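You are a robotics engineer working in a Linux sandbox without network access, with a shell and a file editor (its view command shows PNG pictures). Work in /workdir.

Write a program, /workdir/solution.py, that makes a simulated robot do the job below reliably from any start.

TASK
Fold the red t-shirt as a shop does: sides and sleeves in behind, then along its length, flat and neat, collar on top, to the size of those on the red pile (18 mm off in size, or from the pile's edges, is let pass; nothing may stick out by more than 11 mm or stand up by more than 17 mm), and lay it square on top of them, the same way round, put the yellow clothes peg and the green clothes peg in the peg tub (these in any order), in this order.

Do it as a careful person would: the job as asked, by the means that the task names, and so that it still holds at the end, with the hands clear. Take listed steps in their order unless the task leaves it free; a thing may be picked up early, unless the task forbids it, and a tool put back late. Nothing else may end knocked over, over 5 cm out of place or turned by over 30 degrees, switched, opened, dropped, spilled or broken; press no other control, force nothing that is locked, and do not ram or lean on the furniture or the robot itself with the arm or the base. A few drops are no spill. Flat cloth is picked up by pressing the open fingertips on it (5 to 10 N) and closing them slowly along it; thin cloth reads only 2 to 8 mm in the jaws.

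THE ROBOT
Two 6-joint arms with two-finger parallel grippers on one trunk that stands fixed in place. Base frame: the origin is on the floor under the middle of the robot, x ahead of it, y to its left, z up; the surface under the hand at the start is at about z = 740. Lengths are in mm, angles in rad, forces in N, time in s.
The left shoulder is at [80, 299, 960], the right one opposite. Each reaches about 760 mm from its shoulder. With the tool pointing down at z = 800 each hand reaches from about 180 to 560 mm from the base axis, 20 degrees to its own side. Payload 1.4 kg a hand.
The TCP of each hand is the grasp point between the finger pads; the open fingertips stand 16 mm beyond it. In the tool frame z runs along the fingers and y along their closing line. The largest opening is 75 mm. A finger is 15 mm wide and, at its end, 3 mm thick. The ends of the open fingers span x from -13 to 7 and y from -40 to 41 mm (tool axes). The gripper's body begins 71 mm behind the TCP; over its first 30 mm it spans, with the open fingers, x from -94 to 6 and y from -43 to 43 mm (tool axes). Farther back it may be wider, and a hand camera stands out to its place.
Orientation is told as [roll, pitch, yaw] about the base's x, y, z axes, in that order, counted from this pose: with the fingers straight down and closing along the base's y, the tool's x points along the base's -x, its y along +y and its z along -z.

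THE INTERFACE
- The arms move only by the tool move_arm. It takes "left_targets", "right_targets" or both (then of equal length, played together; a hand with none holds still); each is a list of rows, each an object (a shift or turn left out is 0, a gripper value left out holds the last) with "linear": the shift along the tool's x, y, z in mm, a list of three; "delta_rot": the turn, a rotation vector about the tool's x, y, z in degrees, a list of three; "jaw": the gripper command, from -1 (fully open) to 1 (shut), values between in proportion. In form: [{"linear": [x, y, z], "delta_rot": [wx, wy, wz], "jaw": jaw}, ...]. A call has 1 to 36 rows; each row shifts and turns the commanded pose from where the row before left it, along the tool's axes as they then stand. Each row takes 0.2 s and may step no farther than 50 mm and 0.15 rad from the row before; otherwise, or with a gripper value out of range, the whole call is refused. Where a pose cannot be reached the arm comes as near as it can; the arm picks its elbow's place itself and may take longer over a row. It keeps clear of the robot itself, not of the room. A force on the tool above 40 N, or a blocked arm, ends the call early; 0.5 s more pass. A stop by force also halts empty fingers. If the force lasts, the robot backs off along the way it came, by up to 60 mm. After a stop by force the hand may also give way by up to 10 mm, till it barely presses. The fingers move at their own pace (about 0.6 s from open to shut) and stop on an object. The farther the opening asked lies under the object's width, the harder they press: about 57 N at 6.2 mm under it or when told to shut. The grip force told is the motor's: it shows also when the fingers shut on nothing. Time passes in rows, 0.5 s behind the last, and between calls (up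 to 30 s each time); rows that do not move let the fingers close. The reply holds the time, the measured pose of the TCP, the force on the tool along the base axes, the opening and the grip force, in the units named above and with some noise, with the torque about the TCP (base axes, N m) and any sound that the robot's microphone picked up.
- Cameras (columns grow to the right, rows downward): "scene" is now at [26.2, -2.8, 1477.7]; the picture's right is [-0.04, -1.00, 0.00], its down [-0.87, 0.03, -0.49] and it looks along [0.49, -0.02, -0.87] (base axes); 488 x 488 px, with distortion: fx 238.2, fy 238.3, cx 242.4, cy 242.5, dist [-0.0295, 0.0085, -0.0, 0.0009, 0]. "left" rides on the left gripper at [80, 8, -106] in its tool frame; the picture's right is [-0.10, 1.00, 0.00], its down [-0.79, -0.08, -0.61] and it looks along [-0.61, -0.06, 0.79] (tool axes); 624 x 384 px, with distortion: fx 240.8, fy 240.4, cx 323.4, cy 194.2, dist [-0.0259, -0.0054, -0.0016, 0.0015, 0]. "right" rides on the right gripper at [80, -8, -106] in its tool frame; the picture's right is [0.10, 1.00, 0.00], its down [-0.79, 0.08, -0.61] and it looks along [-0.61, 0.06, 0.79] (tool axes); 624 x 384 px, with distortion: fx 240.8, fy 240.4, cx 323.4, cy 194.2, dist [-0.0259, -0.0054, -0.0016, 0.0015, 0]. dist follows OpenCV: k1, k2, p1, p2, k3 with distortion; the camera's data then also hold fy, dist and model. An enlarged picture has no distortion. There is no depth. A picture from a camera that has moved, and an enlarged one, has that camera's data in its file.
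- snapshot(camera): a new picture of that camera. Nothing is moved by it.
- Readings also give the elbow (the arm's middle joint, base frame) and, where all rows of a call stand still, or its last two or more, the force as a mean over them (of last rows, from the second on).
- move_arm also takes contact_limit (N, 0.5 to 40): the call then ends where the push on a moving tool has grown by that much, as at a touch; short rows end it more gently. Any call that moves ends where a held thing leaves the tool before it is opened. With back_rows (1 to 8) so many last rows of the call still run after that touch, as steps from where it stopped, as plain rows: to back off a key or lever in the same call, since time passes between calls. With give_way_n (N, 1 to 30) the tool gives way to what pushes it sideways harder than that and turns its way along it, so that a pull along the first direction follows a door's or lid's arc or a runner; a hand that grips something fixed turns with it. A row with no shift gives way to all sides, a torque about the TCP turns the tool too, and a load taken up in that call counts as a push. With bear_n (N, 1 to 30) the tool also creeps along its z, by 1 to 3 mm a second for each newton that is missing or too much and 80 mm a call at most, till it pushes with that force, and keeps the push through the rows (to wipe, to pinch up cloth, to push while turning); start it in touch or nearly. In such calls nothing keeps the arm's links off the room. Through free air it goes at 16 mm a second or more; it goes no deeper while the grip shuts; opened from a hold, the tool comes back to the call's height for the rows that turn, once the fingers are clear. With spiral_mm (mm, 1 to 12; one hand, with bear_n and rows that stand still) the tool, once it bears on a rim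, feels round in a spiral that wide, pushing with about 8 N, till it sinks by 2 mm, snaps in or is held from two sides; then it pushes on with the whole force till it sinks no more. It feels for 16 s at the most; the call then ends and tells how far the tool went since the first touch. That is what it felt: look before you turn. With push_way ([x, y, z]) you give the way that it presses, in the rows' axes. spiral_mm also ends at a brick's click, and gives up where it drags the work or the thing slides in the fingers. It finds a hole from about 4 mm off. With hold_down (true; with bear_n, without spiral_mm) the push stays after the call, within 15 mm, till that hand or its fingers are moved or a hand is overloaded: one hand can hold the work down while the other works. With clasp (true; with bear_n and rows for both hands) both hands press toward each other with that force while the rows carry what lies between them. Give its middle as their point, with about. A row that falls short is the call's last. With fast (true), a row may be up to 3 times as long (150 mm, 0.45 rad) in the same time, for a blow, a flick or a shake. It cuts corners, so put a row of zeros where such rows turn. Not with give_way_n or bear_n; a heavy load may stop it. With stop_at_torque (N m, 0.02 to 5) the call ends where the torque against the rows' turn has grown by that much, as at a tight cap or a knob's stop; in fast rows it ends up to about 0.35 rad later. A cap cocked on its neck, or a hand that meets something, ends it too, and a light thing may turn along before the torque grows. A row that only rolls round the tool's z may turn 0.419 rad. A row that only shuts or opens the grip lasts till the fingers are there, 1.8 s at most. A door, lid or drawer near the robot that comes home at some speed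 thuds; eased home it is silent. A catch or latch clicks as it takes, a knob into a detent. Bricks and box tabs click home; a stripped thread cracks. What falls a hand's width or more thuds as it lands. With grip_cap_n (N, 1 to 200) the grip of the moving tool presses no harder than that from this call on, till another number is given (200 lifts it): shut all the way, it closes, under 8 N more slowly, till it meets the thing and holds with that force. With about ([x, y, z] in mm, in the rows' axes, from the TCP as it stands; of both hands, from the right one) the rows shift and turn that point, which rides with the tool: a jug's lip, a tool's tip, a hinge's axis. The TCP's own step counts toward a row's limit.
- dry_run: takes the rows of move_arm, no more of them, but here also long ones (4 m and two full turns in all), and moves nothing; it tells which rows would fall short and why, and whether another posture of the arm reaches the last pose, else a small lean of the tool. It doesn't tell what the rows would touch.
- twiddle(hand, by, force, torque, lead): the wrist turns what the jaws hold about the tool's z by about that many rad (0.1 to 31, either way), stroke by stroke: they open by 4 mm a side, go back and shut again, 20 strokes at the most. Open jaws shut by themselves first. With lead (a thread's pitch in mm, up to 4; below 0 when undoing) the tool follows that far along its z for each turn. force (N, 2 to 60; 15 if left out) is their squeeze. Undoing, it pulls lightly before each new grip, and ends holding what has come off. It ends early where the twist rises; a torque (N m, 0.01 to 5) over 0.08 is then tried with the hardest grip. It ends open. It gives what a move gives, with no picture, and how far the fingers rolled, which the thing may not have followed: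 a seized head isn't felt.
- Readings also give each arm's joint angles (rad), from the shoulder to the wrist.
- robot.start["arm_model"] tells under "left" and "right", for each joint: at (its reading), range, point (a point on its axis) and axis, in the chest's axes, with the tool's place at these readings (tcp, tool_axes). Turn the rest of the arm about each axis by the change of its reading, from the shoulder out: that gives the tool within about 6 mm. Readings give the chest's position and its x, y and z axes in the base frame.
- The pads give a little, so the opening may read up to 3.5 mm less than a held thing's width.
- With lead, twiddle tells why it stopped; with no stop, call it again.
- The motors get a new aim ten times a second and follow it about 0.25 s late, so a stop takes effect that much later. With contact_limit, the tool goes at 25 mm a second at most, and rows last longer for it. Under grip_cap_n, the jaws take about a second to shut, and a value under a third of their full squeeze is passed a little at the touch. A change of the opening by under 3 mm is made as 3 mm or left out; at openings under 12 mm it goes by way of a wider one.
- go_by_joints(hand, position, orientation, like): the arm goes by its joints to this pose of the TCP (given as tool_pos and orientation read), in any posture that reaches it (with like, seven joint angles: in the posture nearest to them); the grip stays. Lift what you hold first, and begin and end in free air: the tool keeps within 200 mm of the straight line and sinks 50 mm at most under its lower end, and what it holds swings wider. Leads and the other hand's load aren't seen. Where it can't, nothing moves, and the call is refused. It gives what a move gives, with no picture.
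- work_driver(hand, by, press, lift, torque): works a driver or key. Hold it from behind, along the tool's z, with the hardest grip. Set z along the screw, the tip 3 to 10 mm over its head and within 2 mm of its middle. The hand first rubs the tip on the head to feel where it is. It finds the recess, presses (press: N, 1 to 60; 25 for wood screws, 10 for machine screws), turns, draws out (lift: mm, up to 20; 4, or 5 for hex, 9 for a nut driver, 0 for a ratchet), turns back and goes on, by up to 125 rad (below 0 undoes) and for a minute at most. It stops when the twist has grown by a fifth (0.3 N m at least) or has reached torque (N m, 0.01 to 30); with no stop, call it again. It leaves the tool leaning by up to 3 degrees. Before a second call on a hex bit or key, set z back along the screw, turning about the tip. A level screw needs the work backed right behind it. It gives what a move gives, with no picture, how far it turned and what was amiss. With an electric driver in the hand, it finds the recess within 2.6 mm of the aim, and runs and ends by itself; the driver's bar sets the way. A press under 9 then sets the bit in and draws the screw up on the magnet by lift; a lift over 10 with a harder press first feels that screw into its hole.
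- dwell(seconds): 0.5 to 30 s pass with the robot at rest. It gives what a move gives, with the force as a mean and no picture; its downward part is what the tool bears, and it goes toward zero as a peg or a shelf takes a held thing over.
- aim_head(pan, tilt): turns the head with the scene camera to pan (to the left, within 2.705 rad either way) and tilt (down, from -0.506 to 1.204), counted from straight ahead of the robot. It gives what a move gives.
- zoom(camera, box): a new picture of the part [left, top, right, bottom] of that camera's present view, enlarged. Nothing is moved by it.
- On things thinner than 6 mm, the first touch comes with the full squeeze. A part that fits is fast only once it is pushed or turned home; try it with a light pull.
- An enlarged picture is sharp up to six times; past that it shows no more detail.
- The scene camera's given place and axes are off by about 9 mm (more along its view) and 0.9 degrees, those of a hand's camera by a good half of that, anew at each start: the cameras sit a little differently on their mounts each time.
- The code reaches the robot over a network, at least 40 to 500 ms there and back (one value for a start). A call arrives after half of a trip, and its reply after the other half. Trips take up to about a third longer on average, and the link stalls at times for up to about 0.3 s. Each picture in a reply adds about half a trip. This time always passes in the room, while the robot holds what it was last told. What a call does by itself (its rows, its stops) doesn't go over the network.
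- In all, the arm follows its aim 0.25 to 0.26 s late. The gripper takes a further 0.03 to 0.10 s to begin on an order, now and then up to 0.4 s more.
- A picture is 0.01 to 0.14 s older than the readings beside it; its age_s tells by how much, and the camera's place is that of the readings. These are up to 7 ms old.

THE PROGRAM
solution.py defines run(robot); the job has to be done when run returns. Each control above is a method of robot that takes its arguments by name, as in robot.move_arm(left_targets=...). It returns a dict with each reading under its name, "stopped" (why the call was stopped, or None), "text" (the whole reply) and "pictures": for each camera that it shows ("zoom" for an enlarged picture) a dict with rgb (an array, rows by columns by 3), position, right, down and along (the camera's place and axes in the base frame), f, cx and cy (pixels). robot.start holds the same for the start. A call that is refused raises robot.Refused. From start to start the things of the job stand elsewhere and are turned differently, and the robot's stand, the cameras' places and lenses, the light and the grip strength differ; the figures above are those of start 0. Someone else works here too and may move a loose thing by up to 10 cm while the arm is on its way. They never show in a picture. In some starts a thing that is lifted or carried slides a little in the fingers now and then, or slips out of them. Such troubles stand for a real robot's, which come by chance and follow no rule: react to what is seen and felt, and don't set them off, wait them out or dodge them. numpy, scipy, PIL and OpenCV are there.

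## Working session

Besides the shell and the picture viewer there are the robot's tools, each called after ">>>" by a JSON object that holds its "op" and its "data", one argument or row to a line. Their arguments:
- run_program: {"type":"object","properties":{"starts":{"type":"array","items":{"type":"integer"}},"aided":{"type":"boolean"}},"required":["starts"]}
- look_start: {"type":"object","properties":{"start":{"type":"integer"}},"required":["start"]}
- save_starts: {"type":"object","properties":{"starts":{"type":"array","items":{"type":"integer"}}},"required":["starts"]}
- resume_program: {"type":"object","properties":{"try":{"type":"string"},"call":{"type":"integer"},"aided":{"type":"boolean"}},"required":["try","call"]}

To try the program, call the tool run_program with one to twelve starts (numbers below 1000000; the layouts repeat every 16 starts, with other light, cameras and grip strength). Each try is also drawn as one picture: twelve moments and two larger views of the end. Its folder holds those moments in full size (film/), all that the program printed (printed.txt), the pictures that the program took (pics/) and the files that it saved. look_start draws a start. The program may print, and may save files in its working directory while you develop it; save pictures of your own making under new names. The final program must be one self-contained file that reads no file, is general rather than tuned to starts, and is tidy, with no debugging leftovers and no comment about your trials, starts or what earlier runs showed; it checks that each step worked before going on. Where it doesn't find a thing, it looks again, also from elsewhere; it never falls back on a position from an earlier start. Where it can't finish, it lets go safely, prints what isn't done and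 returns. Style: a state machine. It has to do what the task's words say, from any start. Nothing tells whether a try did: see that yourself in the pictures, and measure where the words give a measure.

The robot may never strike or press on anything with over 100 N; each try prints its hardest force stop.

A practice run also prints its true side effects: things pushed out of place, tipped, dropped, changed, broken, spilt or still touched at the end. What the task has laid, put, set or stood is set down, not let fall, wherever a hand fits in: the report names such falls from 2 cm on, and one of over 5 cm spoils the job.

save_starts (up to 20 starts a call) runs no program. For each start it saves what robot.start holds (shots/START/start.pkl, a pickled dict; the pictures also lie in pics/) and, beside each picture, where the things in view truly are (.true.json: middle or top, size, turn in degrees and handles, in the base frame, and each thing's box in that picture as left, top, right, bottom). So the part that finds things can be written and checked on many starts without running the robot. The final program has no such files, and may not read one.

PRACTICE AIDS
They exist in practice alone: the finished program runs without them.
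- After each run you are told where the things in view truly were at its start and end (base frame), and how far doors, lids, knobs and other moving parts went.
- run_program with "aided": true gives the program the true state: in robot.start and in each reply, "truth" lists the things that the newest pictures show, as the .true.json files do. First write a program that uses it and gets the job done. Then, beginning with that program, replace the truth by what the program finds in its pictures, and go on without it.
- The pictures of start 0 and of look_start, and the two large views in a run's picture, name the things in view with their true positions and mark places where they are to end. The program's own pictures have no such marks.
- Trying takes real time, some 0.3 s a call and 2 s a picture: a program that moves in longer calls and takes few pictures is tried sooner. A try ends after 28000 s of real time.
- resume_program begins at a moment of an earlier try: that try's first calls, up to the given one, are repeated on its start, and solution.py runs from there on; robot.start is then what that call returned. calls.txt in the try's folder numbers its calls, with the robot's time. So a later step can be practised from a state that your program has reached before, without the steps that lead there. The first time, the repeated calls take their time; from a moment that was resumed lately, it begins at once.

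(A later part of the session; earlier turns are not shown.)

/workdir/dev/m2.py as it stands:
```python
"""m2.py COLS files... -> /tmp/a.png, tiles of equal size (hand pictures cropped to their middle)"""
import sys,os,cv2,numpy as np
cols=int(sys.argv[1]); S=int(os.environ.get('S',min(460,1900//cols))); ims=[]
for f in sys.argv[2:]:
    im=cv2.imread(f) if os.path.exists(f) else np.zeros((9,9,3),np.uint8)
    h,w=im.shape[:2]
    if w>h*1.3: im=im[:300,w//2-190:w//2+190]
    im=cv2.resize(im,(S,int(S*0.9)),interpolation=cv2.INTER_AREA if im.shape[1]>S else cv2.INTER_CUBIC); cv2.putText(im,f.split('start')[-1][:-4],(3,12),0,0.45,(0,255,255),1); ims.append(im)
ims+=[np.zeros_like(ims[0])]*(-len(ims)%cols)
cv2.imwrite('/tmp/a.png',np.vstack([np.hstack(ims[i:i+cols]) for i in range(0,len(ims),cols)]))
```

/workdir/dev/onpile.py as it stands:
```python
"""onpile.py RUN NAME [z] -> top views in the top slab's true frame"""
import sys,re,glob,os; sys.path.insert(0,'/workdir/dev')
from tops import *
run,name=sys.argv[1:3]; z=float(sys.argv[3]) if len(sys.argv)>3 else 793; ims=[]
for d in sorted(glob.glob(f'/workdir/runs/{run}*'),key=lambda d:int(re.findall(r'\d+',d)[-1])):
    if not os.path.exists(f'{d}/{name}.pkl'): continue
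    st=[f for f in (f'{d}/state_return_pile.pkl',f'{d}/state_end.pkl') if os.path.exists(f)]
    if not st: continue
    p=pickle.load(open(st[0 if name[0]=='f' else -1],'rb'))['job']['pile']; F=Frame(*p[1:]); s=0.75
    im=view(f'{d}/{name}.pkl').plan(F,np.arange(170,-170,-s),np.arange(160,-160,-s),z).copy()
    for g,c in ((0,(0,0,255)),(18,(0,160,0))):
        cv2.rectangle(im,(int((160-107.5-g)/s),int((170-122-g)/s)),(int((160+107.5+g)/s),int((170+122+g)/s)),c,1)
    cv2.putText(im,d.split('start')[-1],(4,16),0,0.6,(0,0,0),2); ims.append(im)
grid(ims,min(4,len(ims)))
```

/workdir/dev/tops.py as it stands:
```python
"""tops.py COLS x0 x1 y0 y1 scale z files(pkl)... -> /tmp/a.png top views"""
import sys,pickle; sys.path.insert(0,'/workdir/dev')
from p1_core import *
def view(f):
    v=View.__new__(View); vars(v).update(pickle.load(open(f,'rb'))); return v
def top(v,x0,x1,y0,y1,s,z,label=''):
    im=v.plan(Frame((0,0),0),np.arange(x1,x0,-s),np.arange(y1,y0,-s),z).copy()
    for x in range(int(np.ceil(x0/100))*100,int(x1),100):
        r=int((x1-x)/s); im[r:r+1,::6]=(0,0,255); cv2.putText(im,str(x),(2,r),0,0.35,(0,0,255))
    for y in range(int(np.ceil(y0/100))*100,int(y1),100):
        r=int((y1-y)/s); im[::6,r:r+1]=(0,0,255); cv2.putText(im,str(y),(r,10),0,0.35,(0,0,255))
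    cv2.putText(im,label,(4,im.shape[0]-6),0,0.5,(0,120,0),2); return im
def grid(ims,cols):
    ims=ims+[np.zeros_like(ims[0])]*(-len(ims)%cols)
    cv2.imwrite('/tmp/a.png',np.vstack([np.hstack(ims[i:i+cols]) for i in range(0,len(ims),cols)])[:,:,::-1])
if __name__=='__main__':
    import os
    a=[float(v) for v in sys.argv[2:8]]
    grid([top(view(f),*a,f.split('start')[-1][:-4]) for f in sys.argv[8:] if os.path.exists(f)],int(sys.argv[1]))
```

```bash
cd /workdir; cat runs/028_start7/log.txt | cut -c1-230; ls runs/028_start7; cat shots/0/pics/*scene*.true.json | head -150
```

```text
{'t1': 100, 'h': 130, 'back': -200, 'peel': 0.8, 'delta': 15, 'slack': 0, 'step': 22, 'half': 250, 'lane': -90, 'spread': 4, 'release': 'side', 'inside': (38, 42), 'press': 5}
===== setup 0
  #2 t=3.7 move_arm 14  l:w75.1 F[0.3, -0.7, -0.6] r:w75.1 F[-0.6, -0.4, 0.0]  
  #3 t=5.0 aim_head  {'pan': -0.3, 'tilt': 1.0}   
  #4 t=5.0 snapshot  {'camera': 'scene'}   
  #5 t=5.0 zoom  {'camera': 'scene', 'box': [157, 169, 345, 358]}   
  #7 t=9.3 move_arm 12  r:w75.1 F[-0.7, -0.1, -1.2]  
  #8 t=9.3 snapshot  {'camera': 'right'}   
  #10 t=12.6 move_arm 10  r:w75.1 F[0.7, -0.9, 0.3]  
  #11 t=12.6 snapshot  {'camera': 'right'}   
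  #13 t=16.6 move_arm 14  r:w75.1 F[-5.0, -0.2, -4.4]  
  #14 t=16.6 snapshot  {'camera': 'right'}   
  #16 t=19.4 move_arm 8  r:w75.1 F[1.4, 0.9, 2.4]  
  #17 t=19.4 snapshot  {'camera': 'right'}   
  #19 t=23.0 move_arm 12  r:w75.1 F[0.8, -0.7, -0.4]  
  #20 t=23.0 snapshot  {'camera': 'right'}   
  #22 t=25.6 move_arm 7  r:w75.1 F[3.1, 1.4, 0.8]  
  #23 t=25.6 snapshot  {'camera': 'right'}   
  #25 t=28.1 move_arm 6  r:w75.1 F[2.1, 1.5, 0.5]  
  #26 t=28.1 snapshot  {'camera': 'right'}   
  #28 t=31.7 move_arm 12  r:w75.1 F[-0.2, 0.6, -0.1]  
  #29 t=31.7 snapshot  {'camera': 'right'}   
  #31 t=33.9 move_arm 5  r:w75.1 F[-0.7, -0.4, -0.2]  
  #32 t=33.9 snapshot  {'camera': 'right'}   
  #34 t=36.9 move_arm 8  r:w75.1 F[0.2, -0.5, 0.4]  
  #35 t=36.9 snapshot  {'camera': 'right'}   
  #37 t=40.5 move_arm 11  r:w75.1 F[3.6, 3.3, 0.5]  
  #38 t=40.5 snapshot  {'camera': 'right'}   
  #40 t=43.5 move_arm 8  r:w75.1 F[3.1, 0.1, 0.0]  
  #41 t=43.5 snapshot  {'camera': 'right'}   
  #43 t=48.7 move_arm 20  r:w75.1 F[-0.4, -0.3, -0.8]  
  #45 t=53.8 move_arm 19  l:w75.1 F[3.5, -2.8, 1.6]  
  #46 t=53.8 snapshot  {'camera': 'left'}   
  #48 t=57.5 move_arm 11  l:w75.1 F[-0.3, 0.5, -0.9]  
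  #49 t=57.5 snapshot  {'camera': 'left'}   
  #51 t=60.1 move_arm 7  l:w75.1 F[1.0, -2.1, 0.7]  
  #52 t=60.1 snapshot  {'camera': 'left'}   
  #54 t=63.1 move_arm 9  l:w75.1 F[-1.0, 0.2, -0.9]  
  #55 t=63.1 snapshot  {'camera': 'left'}   
  #57 t=66.4 move_arm 9  l:w75.1 F[1.4, -2.3, 0.9]  
  #58 t=66.4 snapshot  {'camera': 'left'}   
  #60 t=70.0 move_arm 12  l:w75.1 F[-1.3, 0.7, -0.9]  
  #61 t=70.0 snapshot  {'camera': 'left'}   
  #63 t=73.4 move_arm 11  l:w75.1 F[4.8, -5.0, -0.2]  
  #64 t=73.4 snapshot  {'camera': 'left'}   
  #66 t=76.4 move_arm 9  l:w75.1 F[-0.2, 0.2, -0.5]  
  #67 t=76.4 snapshot  {'camera': 'left'}   
  #69 t=80.3 move_arm 12  l:w75.1 F[-2.7, 1.1, -0.4]  
  #70 t=80.3 snapshot  {'camera': 'left'}   
  #72 t=82.7 move_arm 6  l:w75.1 F[-0.8, 0.1, -0.7]  
  #73 t=82.7 snapshot  {'camera': 'left'}   
  #75 t=85.8 move_arm 8  l:w75.1 F[1.6, -2.3, 1.5]  
  #76 t=85.8 snapshot  {'camera': 'left'}   
  #78 t=88.9 move_arm 9  l:w75.1 F[0.0, -0.6, 0.6]  
  #79 t=88.9 snapshot  {'camera': 'left'}   
  #81 t=91.9 move_arm 9  l:w75.1 F[-0.6, 1.0, -0.1]  
misfit [5.5 4.9 5.6 5.  3.  2.7 5.3 3.4 3.2 3.5 2.9 6.8 2.9 1.9 4.1 1.2 4.2 3.5 6.4 4.5 4.7 6.4 3.9 9.2]
shirt [ 199.4 -197.8] 2.2937327574678994
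  #82 t=91.9 snapshot  {'camera': 'scene'}   
piles [([347.0, -588.0, 771.0], -102.0), ([343.0, -601.0, 750.0], -105.0)]
strip [205. -90.] -0.0
===== clear_pegs 82
green free -3.1082316920254556
park [310.   95.9] 23.814665163043994
  #84 t=99.7 move_arm 13  l:w45.1 F[-1.0, 0.6, -0.6]  
  #85 t=99.7 snapshot  {'camera': 'left'}   
  #87 t=102.3 move_arm 7  l:w44.8 F[-1.5, 0.9, 1.2]  
  #88 t=105.2 move_arm 1 {'grip_cap_n': 20} l:w18.5 F[0.9, -0.7, 1.3]  
  #89 t=106.5 dwell  {'seconds': 0.5} l:w18.5 F[0.7, -0.3, 1.1] r:w75.1 F[0.3, 0.0, 0.2]  
peg width 18.5
  #91 t=108.2 move_arm 4  l:w18.5 F[-0.4, -0.5, 0.3]  
  #93 t=111.1 move_arm 10  l:w17.8 F[0.6, 0.1, -0.7]  
  #95 t=113.0 move_arm 5  l:w17.8 F[-1.1, 0.6, 2.0]  
  #96 t=114.1 move_arm 1 {'grip_cap_n': 200} l:w33.7 F[0.2, -0.2, -0.2]  
  #98 t=116.3 move_arm 6  l:w33.7 F[-0.8, 1.5, -0.4]  
yellow free 212.71022430196433
===== take_up 98
  #100 t=120.1 move_arm 10  l:w37.7 F[0.4, -1.0, -1.7]  
pinch left [212.1 -89.7 745.9] [ -3.4 -28.6]
  #102 t=124.2 move_arm 16  l:w3.0 F[2.8, -3.2, 8.2]  
closed left [-0.9  2.5 -0.2] 3.0 [ 2.8 -3.2  8.2]
  #104 t=126.2 move_arm 5  l:w3.0 F[0.6, -1.4, 0.2]  
hem width 3.0
  #106 t=129.3 move_arm 11  l:w3.0 F[-1.1, 0.2, 0.3]  
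pull 0
  #108 t=134.7 move_arm 22  r:w38.1 F[-1.0, -0.3, -0.2]  
pinch right [644.7 -72.4 746.5] [15.6 34.4]
  #110 t=138.8 move_arm 16  r:w3.0 F[0.5, -0.6, 8.1]  
closed right [-4.5 -1.  -2. ] 3.0 [ 0.5 -0.6  8.1]
  #112 t=141.0 move_arm 6  r:w3.0 F[-0.6, -0.1, -0.4]  
shoulder width 3.0
===== fold_sides 112
  #114 t=145.6 move_arm 18  l:w3.0 F[2.6, -0.1, -0.9] r:w3.0 F[-1.6, -1.2, -1.4]  
left at [ 224.5   19.7 1111.6] err [ 7.5 -0.9 -1.2] w 3.0 tool z [  2.3 -64.6 -76.3]
right at [ 655.1   20.4 1145.1] err [ -4.6  -0.1 -12.1] w 3.0 tool z [ 89.5  38.2 -23.2]
  #116 t=149.9 move_arm 16  l:w3.0 F[0.7, 0.5, -1.1] r:w3.0 F[-1.8, -0.7, -1.4]  
left at [ 221.9 -206.   952.7] err [  6.    3.3 -10.4] w 3.0 tool z [ -7.8 -79.4 -60.3]
right at [ 656.9 -209.1  956.6] err [-3.9  0.4 -6.4] w 3.0 tool z [ 62.7  10.1 -77.3]
  #118 t=154.0 move_arm 15  l:w3.0 F[1.5, -1.0, 0.1] r:w3.0 F[3.1, 0.9, 0.8]  
left at [221.6   6.6 755.2] err [ 2.2 -3.9  2.1] w 3.0 tool z [-39.2 -29.  -87.3]
right at [654.    8.7 753. ] err [-3.3 -1.8 -0. ] w 3.0 tool z [ 73.    8.5 -67.9]
  #119 t=155.1 move_arm 1  l:w21.8 F[0.9, -0.5, -0.1] r:w21.8 F[-5.5, -3.3, 0.9]  
  #121 t=157.4 move_arm 7  l:w21.8 F[-1.3, 0.3, 0.4] r:w21.8 F[0.9, 1.5, 0.6]  
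===== fetch_pile 121
  #123 t=163.2 move_arm 24  l:w21.8 F[-0.9, -0.1, 0.2] r:w21.8 F[1.1, -0.5, 0.0]  
  #124 t=163.2 zoom  {'camera': 'scene', 'box': [159, 169, 350, 360]}   
r0 truth top 761.0 neck [687.0, -86.0, 742.0] own [[208, -42, 742], [219, -138, 742], [598, -36, 741], [594, -153, 747]]
widths [207.6 198.6] edges [-100.7  107.6] [ 100.3 -102. ] length 490.1745702151992 hem [211.9 -86.5] hem slope -3.0562307703714984 angle -0.09863159789126043
target [ 352.  -323.5]
  #126 t=165.8 move_arm 7  r:w69.9 F[-1.2, 1.7, -0.3]  
  #128 t=167.9 move_arm 6  r:w69.9 F[-1.9, 2.7, 9.4]  
pressed [-4.   1.  -0.5] [-1.9  2.7  9.4]
  #130 t=172.1 move_arm 16  r:w70.3 F[0.1, -4.9, 8.7]  
drag miss [-3.   5.8] [ 0.1 -4.9  8.7]
  #132 t=174.4 move_arm 7  r:w69.9 F[1.8, -0.3, 0.5]  
  #134 t=177.3 move_arm 10  l:w21.8 F[0.2, -0.1, -0.4] r:w69.9 F[-0.9, -0.1, 0.0]  
  #135 t=177.3 zoom  {'camera': 'scene', 'box': [228, 192, 378, 342]}   
e1 truth top 761.0 neck [687.0, -86.0, 742.0] own [[208, -42, 742], [219, -138, 742], [598, -36, 741], [594, -153, 747]]
piles [([347.0, -332.0, 771.0], -95.0), ([350.0, -371.0, 750.0], -96.0)]
pile off [-2.9 -3.9] -7.289459223382282
===== tuck 135
  #137 t=184.2 move_arm 25  l:w21.8 F[-0.4, 0.4, -0.1] r:w69.9 F[-0.5, -0.7, -0.7]  
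  #139 t=186.1 move_arm 5  l:w65.9 F[-0.3, -0.8, -0.5] r:w65.9 F[-0.3, -0.5, 0.0]  
pinch left [312.  -21.  747.2] [-90.1  22.9]
pinch right [ 311.8 -145.7  747.2] [89.9 22.9]
  #141 t=190.2 move_arm 16  l:w8.1 F[-0.3, 0.5, 10.2] r:w5.9 F[-2.2, -0.5, 14.2]  
closed left [-0.7  6.2  0.4] 8.1 [-0.3  0.5 10.2]
closed right [-0.6 -1.8  3.5] 5.9 [-2.2 -0.5 14.2]
  #143 t=192.2 move_arm 5  l:w7.8 F[1.8, 0.2, 0.2] r:w5.9 F[1.2, 0.6, 0.0]  
grip widths [7.8, 5.9]
  #145 t=195.7 move_arm 13  l:w7.8 F[-0.2, 1.1, 2.5] r:w5.9 F[-1.6, -0.3, 3.9]  
left at [327.4 -16.9 758.6] err [ 5.6 -0.2  6.6] w 7.8 tool z [ 46.  -39.8 -79.4]
right at [ 325.2 -148.6  757.6] err [3.5 1.3 5.5] w 5.9 tool z [ 46.5  40.3 -78.9]
  #146 t=196.8 move_arm 1  l:w29.6 F[-0.5, 0.6, 1.3] r:w30.0 F[-1.6, -0.6, 2.1]  
  #148 t=199.2 move_arm 7  l:w29.6 F[-0.3, 1.0, 0.1] r:w30.0 F[0.0, -0.7, 0.1]  
  #150 t=205.3 move_arm 26  l:w29.6 F[0.0, -0.5, -0.1] r:w30.0 F[-0.2, -1.4, 0.0]  
  #151 t=205.3 zoom  {'camera': 'scene', 'box': [159, 183, 296, 321]}   
b3 truth top 779.0 neck [663.0, -77.0, 742.0] own [[360, -48, 741], [370, -146, 746], [573, -29, 741], [572, -146, 746]]
packet b3 [291.6 -89.3] 1.9 widths [204.4 200.1] fold slope 2.1 size [386.4 211.7] top 384 top_z 779.0
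===== roll 151
  #153 t=212.4 move_arm 25  l:w29.6 F[-0.3, 0.4, -0.4] r:w30.0 F[-2.1, 0.2, -1.4]  
  #155 t=214.1 move_arm 4  l:w65.9 F[1.0, -1.0, -0.7] r:w65.9 F[-0.9, 0.6, -1.0]  
pinch left [423.1 -22.2 747.2] [-88.1  22.9]
pinch right [ 427.2 -145.3  747.5] [-268.2   25.8]
  #157 t=218.3 move_arm 16  l:w8.1 F[0.5, -1.1, 10.8] r:w5.2 F[-1.7, -0.2, 11.0]  
closed left [-2.   5.  -3.1] 8.1 [ 0.5 -1.1 10.8]
closed right [-2.5 -1.7  2.6] 5.2 [-1.7 -0.2 11. ]
  #159 t=220.6 move_arm 6  l:w8.1 F[-1.1, 0.5, 0.3] r:w5.2 F[0.0, 0.6, -0.1]  
grip widths [8.1, 5.2]
  #160 t=221.9 move_arm 1  l:w65.9 F[-1.6, 0.3, -0.9] r:w66.2 F[0.4, -0.8, -0.7]  
  #162 t=224.0 move_arm 3  l:w65.9 F[-0.4, 0.1, 0.0] r:w66.2 F[-0.8, -0.3, 0.6]  
pinch left [423.2 -25.2 747.5] [-88.1  25.8]
pinch right [ 427.1 -142.3  747.5] [-268.2   25.8]
  #164 t=228.2 move_arm 16  l:w8.9 F[-1.9, -0.1, 11.8] r:w7.0 F[-2.2, 0.3, 14.0]  
closed left [-3.5  5.4 -3.1] 8.9 [-1.9 -0.1 11.8]
closed right [-3.1 -2.   1.5] 7.0 [-2.2  0.3 14. ]
  #166 t=230.3 move_arm 6  l:w8.5 F[0.0, -0.3, -0.2] r:w6.7 F[0.6, 0.6, -0.4]  
grip widths [8.5, 6.7]
roll from 425.2318630498012 back -185.23186304980118
  #168 t=233.8 move_arm 13  l:w7.8 F[-1.2, 0.9, -0.4] r:w6.7 F[0.4, 0.7, 0.8]  
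left at [233.8 -26.  865.7] err [-4.1  0.9 -4.3] w 7.8 tool z [ 34.2 -42.6 -83.8]
right at [ 235.6 -153.8  866.6] err [-6.3 -1.2 -3.5] w 6.7 tool z [ 31.6  44.9 -83.6]
  #169 t=233.8 zoom  {'camera': 'scene', 'box': [159, 169, 350, 360]}   
c1 truth top 902.0 neck [370.0, -82.0, 742.0] own [[293, -45, 743], [309, -142, 747], [301, -49, 744], [287, -141, 764]]
  #171 t=237.5 move_arm 12  l:w7.8 F[1.1, -1.3, 0.4] r:w6.7 F[-0.8, -0.3, -1.2]  
left at [ 356.   -23.4 1029.4] err [ 2.2 -0.1 -0.6] w 7.8 tool z [ 20. -43. -88.]
right at [ 355.7 -150.6 1028.3] err [-2.1 -1.8 -1.7] w 6.7 tool z [ 17.1  43.7 -88.3]
  #172 t=237.5 zoom  {'camera': 'scene', 'box': [159, 169, 350, 360]}   
  #173 t=237.5 snapshot  {'camera': 'left'}   
  #174 t=237.5 snapshot  {'camera': 'right'}   
c2 truth top 1064.0 neck [385.0, -78.0, 832.0] own [[359, -26, 824], [354, -131, 843], [357, -62, 873], [365, -127, 901]]
far 15.0
  #176 t=242.6 move_arm 16  l:w7.8 F[1.8, -3.1, 1.2] r:w6.7 F[-1.2, 0.6, -1.9]  
left at [ 487.7 -271.8 1022.2] err [ -2.7   0.6 -13.7] w 7.8 tool z [ 47.  -78.6 -40.1]
right at [ 475.6 -392.6 1029.1] err [-6.   5.1 -6.8] w 6.7 tool z [ 30.8  42.6 -85.1]
  #177 t=242.6 zoom  {'camera': 'scene', 'box': [159, 169, 350, 360]}   
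  #178 t=242.6 snapshot  {'camera': 'left'}   
  #179 t=242.6 snapshot  {'camera': 'right'}   
c3 truth top 1065.0 neck [477.0, -330.0, 836.0] own [[480, -307, 819], [475, -377, 845], [459, -316, 875], [491, -373, 906]]
  #181 t=247.8 move_arm 16  l:w7.8 F[2.2, -4.6, 0.1] r:w6.7 F[0.7, 0.3, -0.4]  
left at [ 340.6 -262.8  912.3] err [ 1.9 -0.8 -4.6] w 7.8 tool z [ 32.3 -54.3 -77.5]
right at [ 324.7 -387.5  913.7] err [-5.2 -0.3 -3.2] w 6.7 tool z [ 35.   38.6 -85.3]
  #182 t=247.8 zoom  {'camera': 'scene', 'box': [159, 169, 350, 360]}   
  #183 t=247.8 snapshot  {'camera': 'left'}   
  #184 t=247.8 snapshot  {'camera': 'right'}   
c4 truth top 950.0 neck [441.0, -326.0, 783.0] own [[449, -299, 784], [392, -376, 786], [384, -312, 796], [364, -370, 802]]
  #186 t=252.6 move_arm 13  l:w7.8 F[-0.4, 2.7, 2.7] r:w6.7 F[-1.1, -1.0, 4.6]  
left at [ 258.7 -255.1  798.6] err [7.8 0.7 5.6] w 7.8 tool z [ 30.5 -46.  -83.4]
right at [ 242.3 -379.6  795.6] err [0.2 1.5 2.6] w 6.7 tool z [ 32.9  25.5 -90.9]
  #187 t=253.9 move_arm 1  l:w29.6 F[0.4, 1.1, 0.5] r:w29.6 F[-0.2, 0.5, 0.7]  
  #189 t=256.2 move_arm 7  l:w29.6 F[0.9, 0.3, 0.8] r:w29.6 F[0.1, 1.0, -0.3]  
  #191 t=261.7 move_arm 23  l:w29.6 F[-0.4, -0.1, -0.2] r:w29.6 F[1.3, -0.8, -0.1]  
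  #192 t=261.7 zoom  {'camera': 'scene', 'box': [233, 194, 377, 339]}   
f3 truth top 811.0 neck [435.0, -335.0, 783.0] own [[441, -297, 785], [389, -379, 788], [381, -312, 796], [352, -371, 800]]
piles [([347.0, -332.0, 771.0], -95.0), ([350.0, -371.0, 750.0], -96.0)]
pile moved [0. 0.] 0.0
  #194 t=265.8 move_arm 14  l:w29.6 F[2.1, -3.5, 0.2]  
  #195 t=265.8 snapshot  {'camera': 'left'}   
  #197 t=270.0 move_arm 15  l:w29.6 F[0.6, -0.6, 0.2]  
  #199 t=275.4 move_arm 22  r:w29.6 F[0.3, -0.3, -0.6]  
  #200 t=275.4 snapshot  {'camera': 'right'}   
  #202 t=281.0 move_arm 22  r:w29.6 F[0.4, -0.8, -0.4]  
===== return_pile 202
  #204 t=283.7 move_arm 9  r:w69.6 F[-1.7, 0.3, -1.0]  
  #206 t=285.8 move_arm 6  r:w69.6 F[0.0, 0.4, 8.5]  
pressed [-9.8  2.7  4.2] [0.  0.4 8.5]
  #208 t=290.0 move_arm 16  r:w69.6 F[-1.1, 4.7, 5.5]  
drag miss [ 13.6 -15.8] [-1.1  4.7  5.5]
  #210 t=292.3 move_arm 7  r:w69.6 F[-0.1, 0.5, -0.5]  
  #212 t=294.2 move_arm 5  r:w69.6 F[-1.6, -0.3, -0.2]  
  #213 t=294.2 snapshot  {'camera': 'right'}   
  #215 t=299.0 move_arm 18  r:w69.6 F[1.0, 1.1, 0.1]  
  #216 t=299.0 zoom  {'camera': 'scene', 'box': [297, 175, 441, 319]}   
g2 truth top 814.0 neck [451.0, -608.0, 783.0] own [[463, -564, 783], [403, -638, 787], [402, -578, 795], [366, -630, 797]]
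piles [([366.0, -586.0, 771.0], -101.0), ([365.0, -627.0, 750.0], -102.0)]
pile back [18.2  5.9] 0.9999999999999887 lower [ 25.7 -34.4]
===== end 216
b3.jpg
b3.pkl
c1.jpg
c1.pkl
c2.jpg
c2.pkl
c2left.jpg
c2left.pkl
c2right.jpg
c2right.pkl
c3.jpg
c3.pkl
c3left.jpg
c3left.pkl
c3right.jpg
c3right.pkl
c4.jpg
c4.pkl
c4left.jpg
c4left.pkl
c4right.jpg
c4right.pkl
calls.txt
e1.jpg
e1.pkl
f3.jpg
f3.pkl
f3left.jpg
f3left.pkl
f3right.jpg
f3right.pkl
film
film.png
g1right.jpg
g1right.pkl
g2.jpg
g2.pkl
log.txt
pegleft.jpg
pegleft.pkl
pics
printed.txt
r0.jpg
r0.pkl
solution.py
state_clear_pegs.pkl
state_end.pkl
state_fetch_pile.pkl
state_fold_sides.pkl
state_return_pile.pkl
state_roll.pkl
state_setup.pkl
state_take_up.pkl
state_tuck.pkl
{"time_s": 0.0, "things": [{"name": "red t-shirt", "centre": [457.0, -104.0, 742.0], "corners": [[584.0, -378.0, 742.0], [584.0, 170.0, 742.0], [197.0, 78.0, 742.0], [197.0, -286.0, 743.0]], "top_z": 748.0, "own_corners": [[197.0, 78.0, 742.0], [197.0, -286.0, 743.0], [584.0, -378.0, 742.0], [584.0, 170.0, 742.0]], "lies_open": 1.0, "neck": [681.0, -104.0, 742.0], "box": [191, 208, 332, 313]}, {"name": "yellow clothes peg", "centre": [304.0, 363.0, 748.0], "size": [80.0, 23.0, 16.0], "yaw": 162.0, "tilt": 0, "foot_top_z": [740.0, 756.0], "box": [121, 270, 139, 295]}, {"name": "tub", "top": [435.0, 290.0, 744.0], "size": [123.0, 88.0], "yaw": -90.0}, {"name": "green clothes peg", "centre": [339.0, 225.0, 748.0], "size": [80.0, 23.0, 16.0], "yaw": -67.0, "tilt": 0, "foot_top_z": [740.0, 756.0], "box": [158, 265, 183, 280]}, {"name": "peg tub", "centre": [435.0, 290.0, 760.0], "size": [135.0, 100.0, 40.0], "yaw": -90.0, "tilt": 0, "foot_top_z": [740.0, 780.0], "box": [132, 230, 176, 260]}]}
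```

```bash
cd /workdir; python3 dev/m2.py 3 runs/028_start7/r0.jpg runs/028_start7/c2.jpg runs/028_start7/c3.jpg runs/028_start7/f3.jpg runs/028_start7/f3left.jpg runs/028_start7/f3right.jpg runs/028_start7/g2.jpg runs/028_start7/g1right.jpg runs/028_start7/c3right.jpg; cat runs/028_start7/printed.txt | tail -20; ls runs/028_start7/film
```

```text
t 299.0
00_0s.png
01_19s.png
02_37s.png
03_60s.png
04_80s.png
05_96s.png
06_114s.png
07_139s.png
08_172s.png
09_218s.png
10_256s.png
11_299s.png
```

View /tmp/a.png

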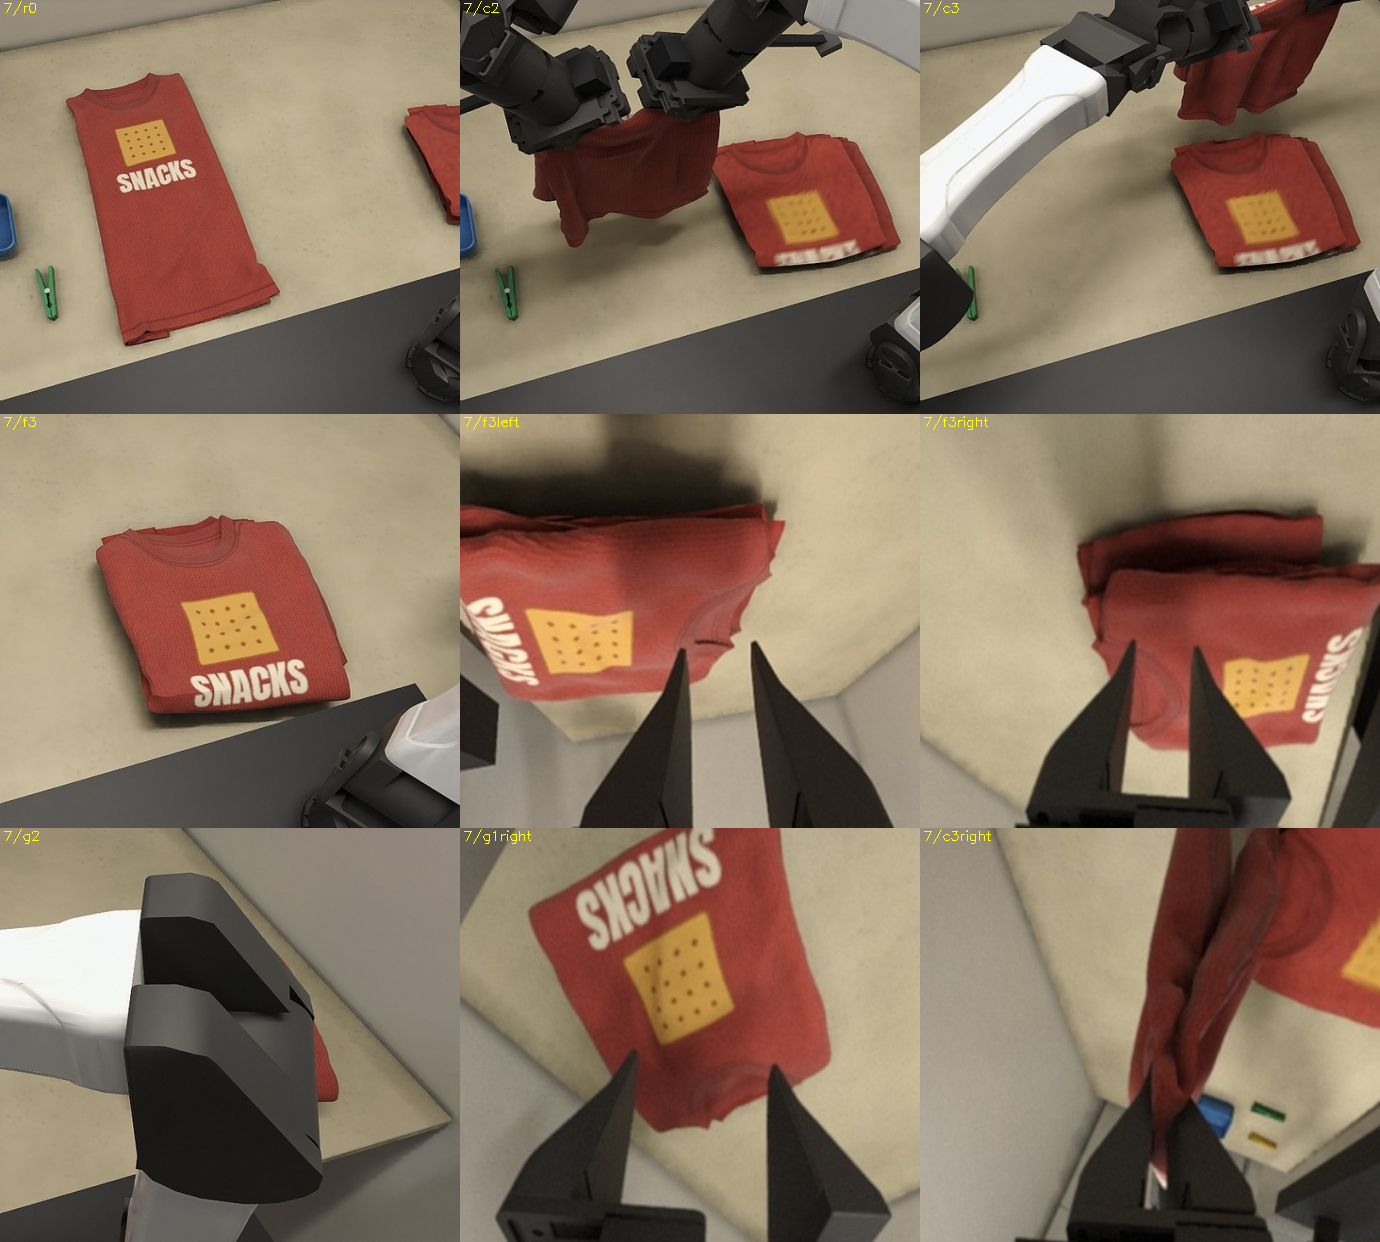

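View /workdir/runs/028_start7/film.png

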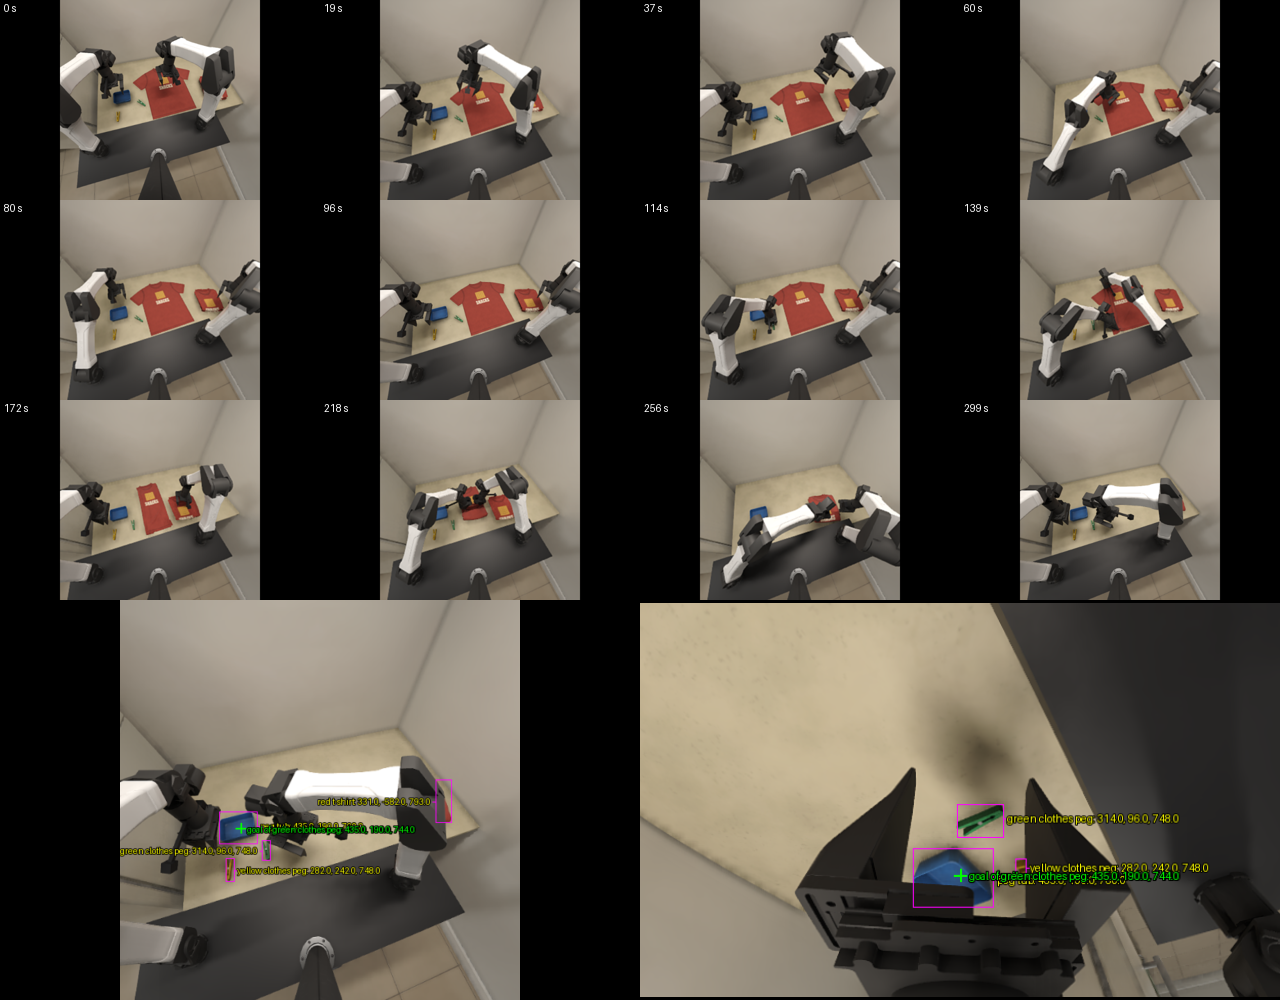

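```bash
cd /workdir; python3 dev/onpile.py 028 f3; for s in 0 1 2 3 4 5 6 7 8 9 12 15; do echo "== $s"; grep -E "^(widths|grip widths|piles|f3 truth|g2 truth|r0 truth)" runs/028_start$s/log.txt | cut -c1-150; done
```

```text
== 0
piles [([363.0, -525.0, 771.0], -91.0), ([360.0, -534.0, 750.0], -93.0)]
r0 truth top 773.0 neck [687.0, -70.0, 742.0] own [[211, -39, 742], [212, -136, 742], [586, -11, 741], [605, -121, 747]]
widths [213.  195.7] edges [-111.8  102.4] [ 101.4 -103.3] length 491.9688859066768 hem [211.8 -94.5] hem slope 2.5832479248893385 angle 1.23656122602
piles [([352.0, -319.0, 771.0], -83.0), ([355.0, -323.0, 750.0], -86.0)]
grip widths [6.7, 7.4]
grip widths [6.7, 6.4]
f3 truth top 814.0 neck [470.0, -306.0, 783.0] own [[433, -224, 790], [438, -366, 786], [388, -283, 787], [420, -300, 787]]
piles [([352.0, -319.0, 771.0], -83.0), ([355.0, -323.0, 750.0], -86.0)]
g2 truth top 815.0 neck [497.0, -540.0, 783.0] own [[471, -453, 790], [457, -593, 786], [419, -506, 787], [448, -527, 787]]
piles [([378.0, -535.0, 771.0], -91.0), ([375.0, -545.0, 750.0], -93.0)]
== 1
piles [([358.0, -585.0, 771.0], -85.0), ([360.0, -590.0, 750.0], -88.0)]
r0 truth top 771.0 neck [687.0, -81.0, 742.0] own [[212, -44, 742], [220, -152, 742], [596, -37, 741], [597, -120, 745]]
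widths [204.1 209.4] edges [-102.7  101. ] [ 102.5 -104.7] length 484.891029415138 hem [210.8 -90.8] hem slope -3.2984349442698284 angle 0.46666030213
piles [([351.0, -328.0, 771.0], -86.0), ([352.0, -345.0, 750.0], -89.0)]
grip widths [6.5, 5.7]
grip widths [7.0, 6.0]
f3 truth top 818.0 neck [459.0, -323.0, 783.0] own [[436, -270, 790], [435, -373, 788], [409, -342, 797], [394, -339, 792]]
piles [([351.0, -328.0, 771.0], -86.0), ([352.0, -345.0, 750.0], -89.0)]
g2 truth top 818.0 neck [483.0, -590.0, 783.0] own [[458, -535, 789], [460, -640, 788], [433, -609, 797], [418, -606, 792]]
piles [([374.0, -594.0, 771.0], -85.0), ([377.0, -610.0, 750.0], -87.0)]
== 2
piles [([455.0, -680.0, 771.0], -90.0), ([453.0, -689.0, 750.0], -93.0)]
r0 truth top 766.0 neck [683.0, -73.0, 742.0] own [[208, -50, 742], [217, -132, 741], [600, -65, 741], [594, -133, 752]]
widths [212.2 221.3] edges [-102.2  109.3] [ 109.  -110.1] length 489.33657607206374 hem [ 213.5 -106.6] hem slope -0.5150073275663707 angle -1.107012
piles [([344.0, -333.0, 771.0], -91.0), ([341.0, -344.0, 750.0], -93.0)]
grip widths [6.8, 6.2]
grip widths [7.4, 7.4]
f3 truth top 819.0 neck [460.0, -329.0, 783.0] own [[435, -283, 785], [415, -410, 787], [403, -356, 787], [381, -354, 793]]
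piles [([344.0, -333.0, 771.0], -91.0), ([341.0, -344.0, 750.0], -93.0)]
g2 truth top 819.0 neck [580.0, -677.0, 783.0] own [[550, -622, 784], [537, -752, 787], [522, -701, 788], [502, -699, 794]]
piles [([457.0, -655.0, 771.0], -89.0), ([455.0, -664.0, 750.0], -92.0)]
== 3
piles [([403.0, -647.0, 771.0], -89.0), ([401.0, -655.0, 750.0], -91.0)]
r0 truth top 767.0 neck [679.0, -102.0, 742.0] own [[204, -58, 742], [213, -129, 741], [590, -77, 741], [590, -158, 748]]
widths [204.5 222.2] edges [-98.  105.2] [ 106.8 -109.6] length 492.12182191352116 hem [ 213.9 -106.6] hem slope -0.7286668332689503 angle -1.15870363
piles [([326.0, -346.0, 771.0], -90.0), ([324.0, -368.0, 750.0], -92.0)]
grip widths [6.7, 5.2]
grip widths [6.7, 6.3]
f3 truth top 829.0 neck [411.0, -329.0, 783.0] own [[399, -284, 786], [373, -428, 786], [356, -375, 789], [327, -365, 792]]
piles [([326.0, -346.0, 771.0], -90.0), ([324.0, -368.0, 750.0], -92.0)]
g2 truth top 830.0 neck [508.0, -636.0, 783.0] own [[490, -587, 785], [471, -733, 783], [456, -683, 788], [424, -674, 787]]
piles [([419.0, -651.0, 771.0], -87.0), ([421.0, -670.0, 750.0], -89.0)]
== 4
piles [([370.0, -723.0, 771.0], -92.0), ([367.0, -733.0, 750.0], -95.0)]
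r0 truth top 763.0 neck [688.0, -110.0, 742.0] own [[210, -78, 742], [217, -165, 742], [599, -68, 741], [597, -165, 753]]
widths [210.6 206.8] edges [-110.6  100.4] [ 103.9 -103.9] length 489.6161347972806 hem [ 210.6 -133.4] hem slope -0.43933306952268086 angle 0.3901486
piles [([346.0, -361.0, 771.0], -91.0), ([344.0, -377.0, 750.0], -93.0)]
grip widths [5.9, 5.6]
grip widths [6.8, 6.8]
f3 truth top 821.0 neck [462.0, -354.0, 783.0] own [[446, -322, 787], [424, -417, 789], [411, -372, 788], [365, -387, 793]]
piles [([346.0, -361.0, 771.0], -91.0), ([344.0, -377.0, 750.0], -93.0)]
g2 truth top 818.0 neck [501.0, -728.0, 783.0] own [[484, -694, 787], [461, -790, 789], [449, -744, 788], [402, -760, 793]]
piles [([384.0, -730.0, 771.0], -92.0), ([381.0, -747.0, 750.0], -94.0)]
== 5
piles [([457.0, -684.0, 771.0], -110.0), ([452.0, -689.0, 750.0], -113.0)]
r0 truth top 767.0 neck [692.0, -131.0, 742.0] own [[223, -31, 734], [232, -180, 728], [607, -71, 741], [596, -151, 750]]
widths [219.4 206.1] edges [-105.9  114.6] [ 103.4 -105.9] length 486.27679849867275 hem [ 242.  -107.3] hem slope 0.1486174074879712 angle -4.0961906
piles [([326.0, -364.0, 771.0], -100.0), ([332.0, -396.0, 750.0], -102.0)]
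grip widths [7.4, 5.8]
grip widths [6.9, 5.1]
grip widths [7.0, 6.4]
f3 truth top 818.0 neck [413.0, -364.0, 783.0] own [[359, -234, 742], [347, -427, 785], [330, -333, 786], [330, -353, 791]]
piles [([326.0, -364.0, 771.0], -100.0), ([332.0, -396.0, 750.0], -102.0)]
g2 truth top 815.0 neck [559.0, -704.0, 783.0] own [[517, -564, 742], [487, -763, 787], [476, -664, 786], [475, -685, 790]]
piles [([470.0, -693.0, 771.0], -106.0), ([473.0, -721.0, 750.0], -108.0)]
== 6
piles [([436.0, -666.0, 771.0], -89.0), ([434.0, -674.0, 750.0], -91.0)]
r0 truth top 765.0 neck [692.0, -90.0, 742.0] own [[219, -62, 742], [227, -140, 742], [603, -67, 741], [602, -148, 746]]
widths [204.8 217.7] edges [-103.1  100.8] [ 105.4 -109.3] length 489.88756130283195 hem [ 211.9 -111.1] hem slope -1.3661489181490407 angle 0.3653641
piles [([346.0, -345.0, 771.0], -95.0), ([346.0, -375.0, 750.0], -94.0)]
grip widths [6.3, 6.5]
grip widths [5.8, 5.3]
grip widths [6.5, 6.3]
f3 truth top 823.0 neck [426.0, -331.0, 784.0] own [[414, -296, 787], [368, -397, 786], [359, -340, 788], [352, -348, 792]]
piles [([346.0, -345.0, 771.0], -95.0), ([346.0, -375.0, 750.0], -94.0)]
g2 truth top 820.0 neck [527.0, -665.0, 783.0] own [[507, -629, 785], [475, -737, 786], [458, -681, 787], [450, -688, 790]]
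piles [([445.0, -686.0, 771.0], -87.0), ([453.0, -709.0, 750.0], -87.0)]
== 7
piles [([347.0, -588.0, 771.0], -102.0), ([343.0, -601.0, 750.0], -105.0)]
r0 truth top 761.0 neck [687.0, -86.0, 742.0] own [[208, -42, 742], [219, -138, 742], [598, -36, 741], [594, -153, 747]]
widths [207.6 198.6] edges [-100.7  107.6] [ 100.3 -102. ] length 490.1745702151992 hem [211.9 -86.5] hem slope -3.0562307703714984 angle -0.098631597
piles [([347.0, -332.0, 771.0], -95.0), ([350.0, -371.0, 750.0], -96.0)]
grip widths [7.8, 5.9]
grip widths [8.1, 5.2]
grip widths [8.5, 6.7]
f3 truth top 811.0 neck [435.0, -335.0, 783.0] own [[441, -297, 785], [389, -379, 788], [381, -312, 796], [352, -371, 800]]
piles [([347.0, -332.0, 771.0], -95.0), ([350.0, -371.0, 750.0], -96.0)]
g2 truth top 814.0 neck [451.0, -608.0, 783.0] own [[463, -564, 783], [403, -638, 787], [402, -578, 795], [366, -630, 797]]
piles [([366.0, -586.0, 771.0], -101.0), ([365.0, -627.0, 750.0], -102.0)]
== 8
piles [([361.0, -420.0, 771.0], -88.0), ([359.0, -427.0, 750.0], -91.0)]
r0 truth top 764.0 neck [689.0, -70.0, 742.0] own [[213, -42, 742], [223, -136, 741], [595, -64, 741], [597, -122, 745]]
widths [218.  229.4] edges [-113.6  103.6] [ 112.3 -114.1] length 490.011545279712 hem [211.9 -95. ] hem slope -1.3381205203887603 angle 0.13751733856
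piles [([349.0, -334.0, 771.0], -86.0), ([351.0, -343.0, 750.0], -89.0)]
grip widths [8.0, 7.3]
grip widths [6.3, 5.0]
grip widths [6.5, 6.3]
f3 truth top 822.0 neck [436.0, -313.0, 783.0] own [[416, -249, 787], [386, -390, 785], [384, -363, 792], [351, -345, 803]]
piles [([349.0, -334.0, 771.0], -86.0), ([351.0, -343.0, 750.0], -89.0)]
g2 truth top 822.0 neck [464.0, -410.0, 783.0] own [[446, -345, 786], [412, -486, 785], [413, -458, 790], [379, -442, 797]]
piles [([374.0, -425.0, 771.0], -88.0), ([373.0, -435.0, 750.0], -91.0)]
== 9
piles [([362.0, -474.0, 771.0], -77.0), ([365.0, -475.0, 750.0], -80.0)]
r0 truth top 763.0 neck [688.0, -103.0, 742.0] own [[217, -50, 742], [216, -163, 742], [590, -31, 741], [599, -117, 744]]
widths [206.7 195.5] edges [-104.5  103. ] [ 100.3 -100.5] length 485.4615797117837 hem [215.9 -90.6] hem slope 1.6525082475251678 angle 0.68981588514
piles [([340.0, -343.0, 771.0], -85.0), ([342.0, -353.0, 750.0], -87.0)]
grip widths [6.6, 6.3]
grip widths [6.6, 6.6]
f3 truth top 822.0 neck [452.0, -354.0, 783.0] own [[402, -275, 791], [429, -395, 786], [365, -315, 789], [392, -343, 792]]
piles [([340.0, -343.0, 771.0], -85.0), ([342.0, -353.0, 750.0], -87.0)]
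g2 truth top 822.0 neck [495.0, -475.0, 783.0] own [[433, -403, 790], [475, -519, 786], [403, -447, 786], [434, -472, 791]]
piles [([380.0, -477.0, 771.0], -78.0), ([383.0, -483.0, 750.0], -81.0)]
== 12
piles [([593.0, -609.0, 771.0], -102.0), ([589.0, -622.0, 750.0], -104.0)]
r0 truth top 766.0 neck [723.0, -116.0, 742.0] own [[250, -19, 742], [251, -104, 742], [635, -65, 741], [628, -158, 746]]
widths [208.5 212.3] edges [-102.9  105.3] [ 105.2 -107.7] length 497.16780503239033 hem [250.9 -73.5] hem slope -0.2772560701254643 angle -4.48370778
piles [([326.0, -344.0, 771.0], -101.0), ([335.0, -367.0, 750.0], -103.0)]
grip widths [6.2, 6.5]
grip widths [7.0, 7.3]
== 15
piles [([383.0, -491.0, 771.0], -86.0), ([384.0, -497.0, 750.0], -89.0)]
r0 truth top 768.0 neck [699.0, -74.0, 742.0] own [[219, -24, 742], [228, -124, 742], [605, -39, 741], [610, -126, 745]]
widths [214.8 213.5] edges [-108.7  106.1] [ 107.4 -108.9] length 493.94944913285417 hem [212.4 -91.3] hem slope -0.8265955593706649 angle 0.154707078
piles [([353.0, -321.0, 771.0], -87.0), ([355.0, -332.0, 750.0], -89.0)]
grip widths [6.9, 6.2]
f3 truth top 818.0 neck [462.0, -304.0, 786.0] own [[464, -265, 788], [455, -391, 788], [411, -331, 787], [398, -306, 787]]
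piles [([353.0, -321.0, 771.0], -87.0), ([355.0, -332.0, 750.0], -89.0)]
g2 truth top 817.0 neck [509.0, -485.0, 786.0] own [[510, -445, 788], [502, -571, 788], [457, -512, 787], [444, -487, 787]]
piles [([399.0, -502.0, 771.0], -87.0), ([402.0, -513.0, 750.0], -89.0)]
```

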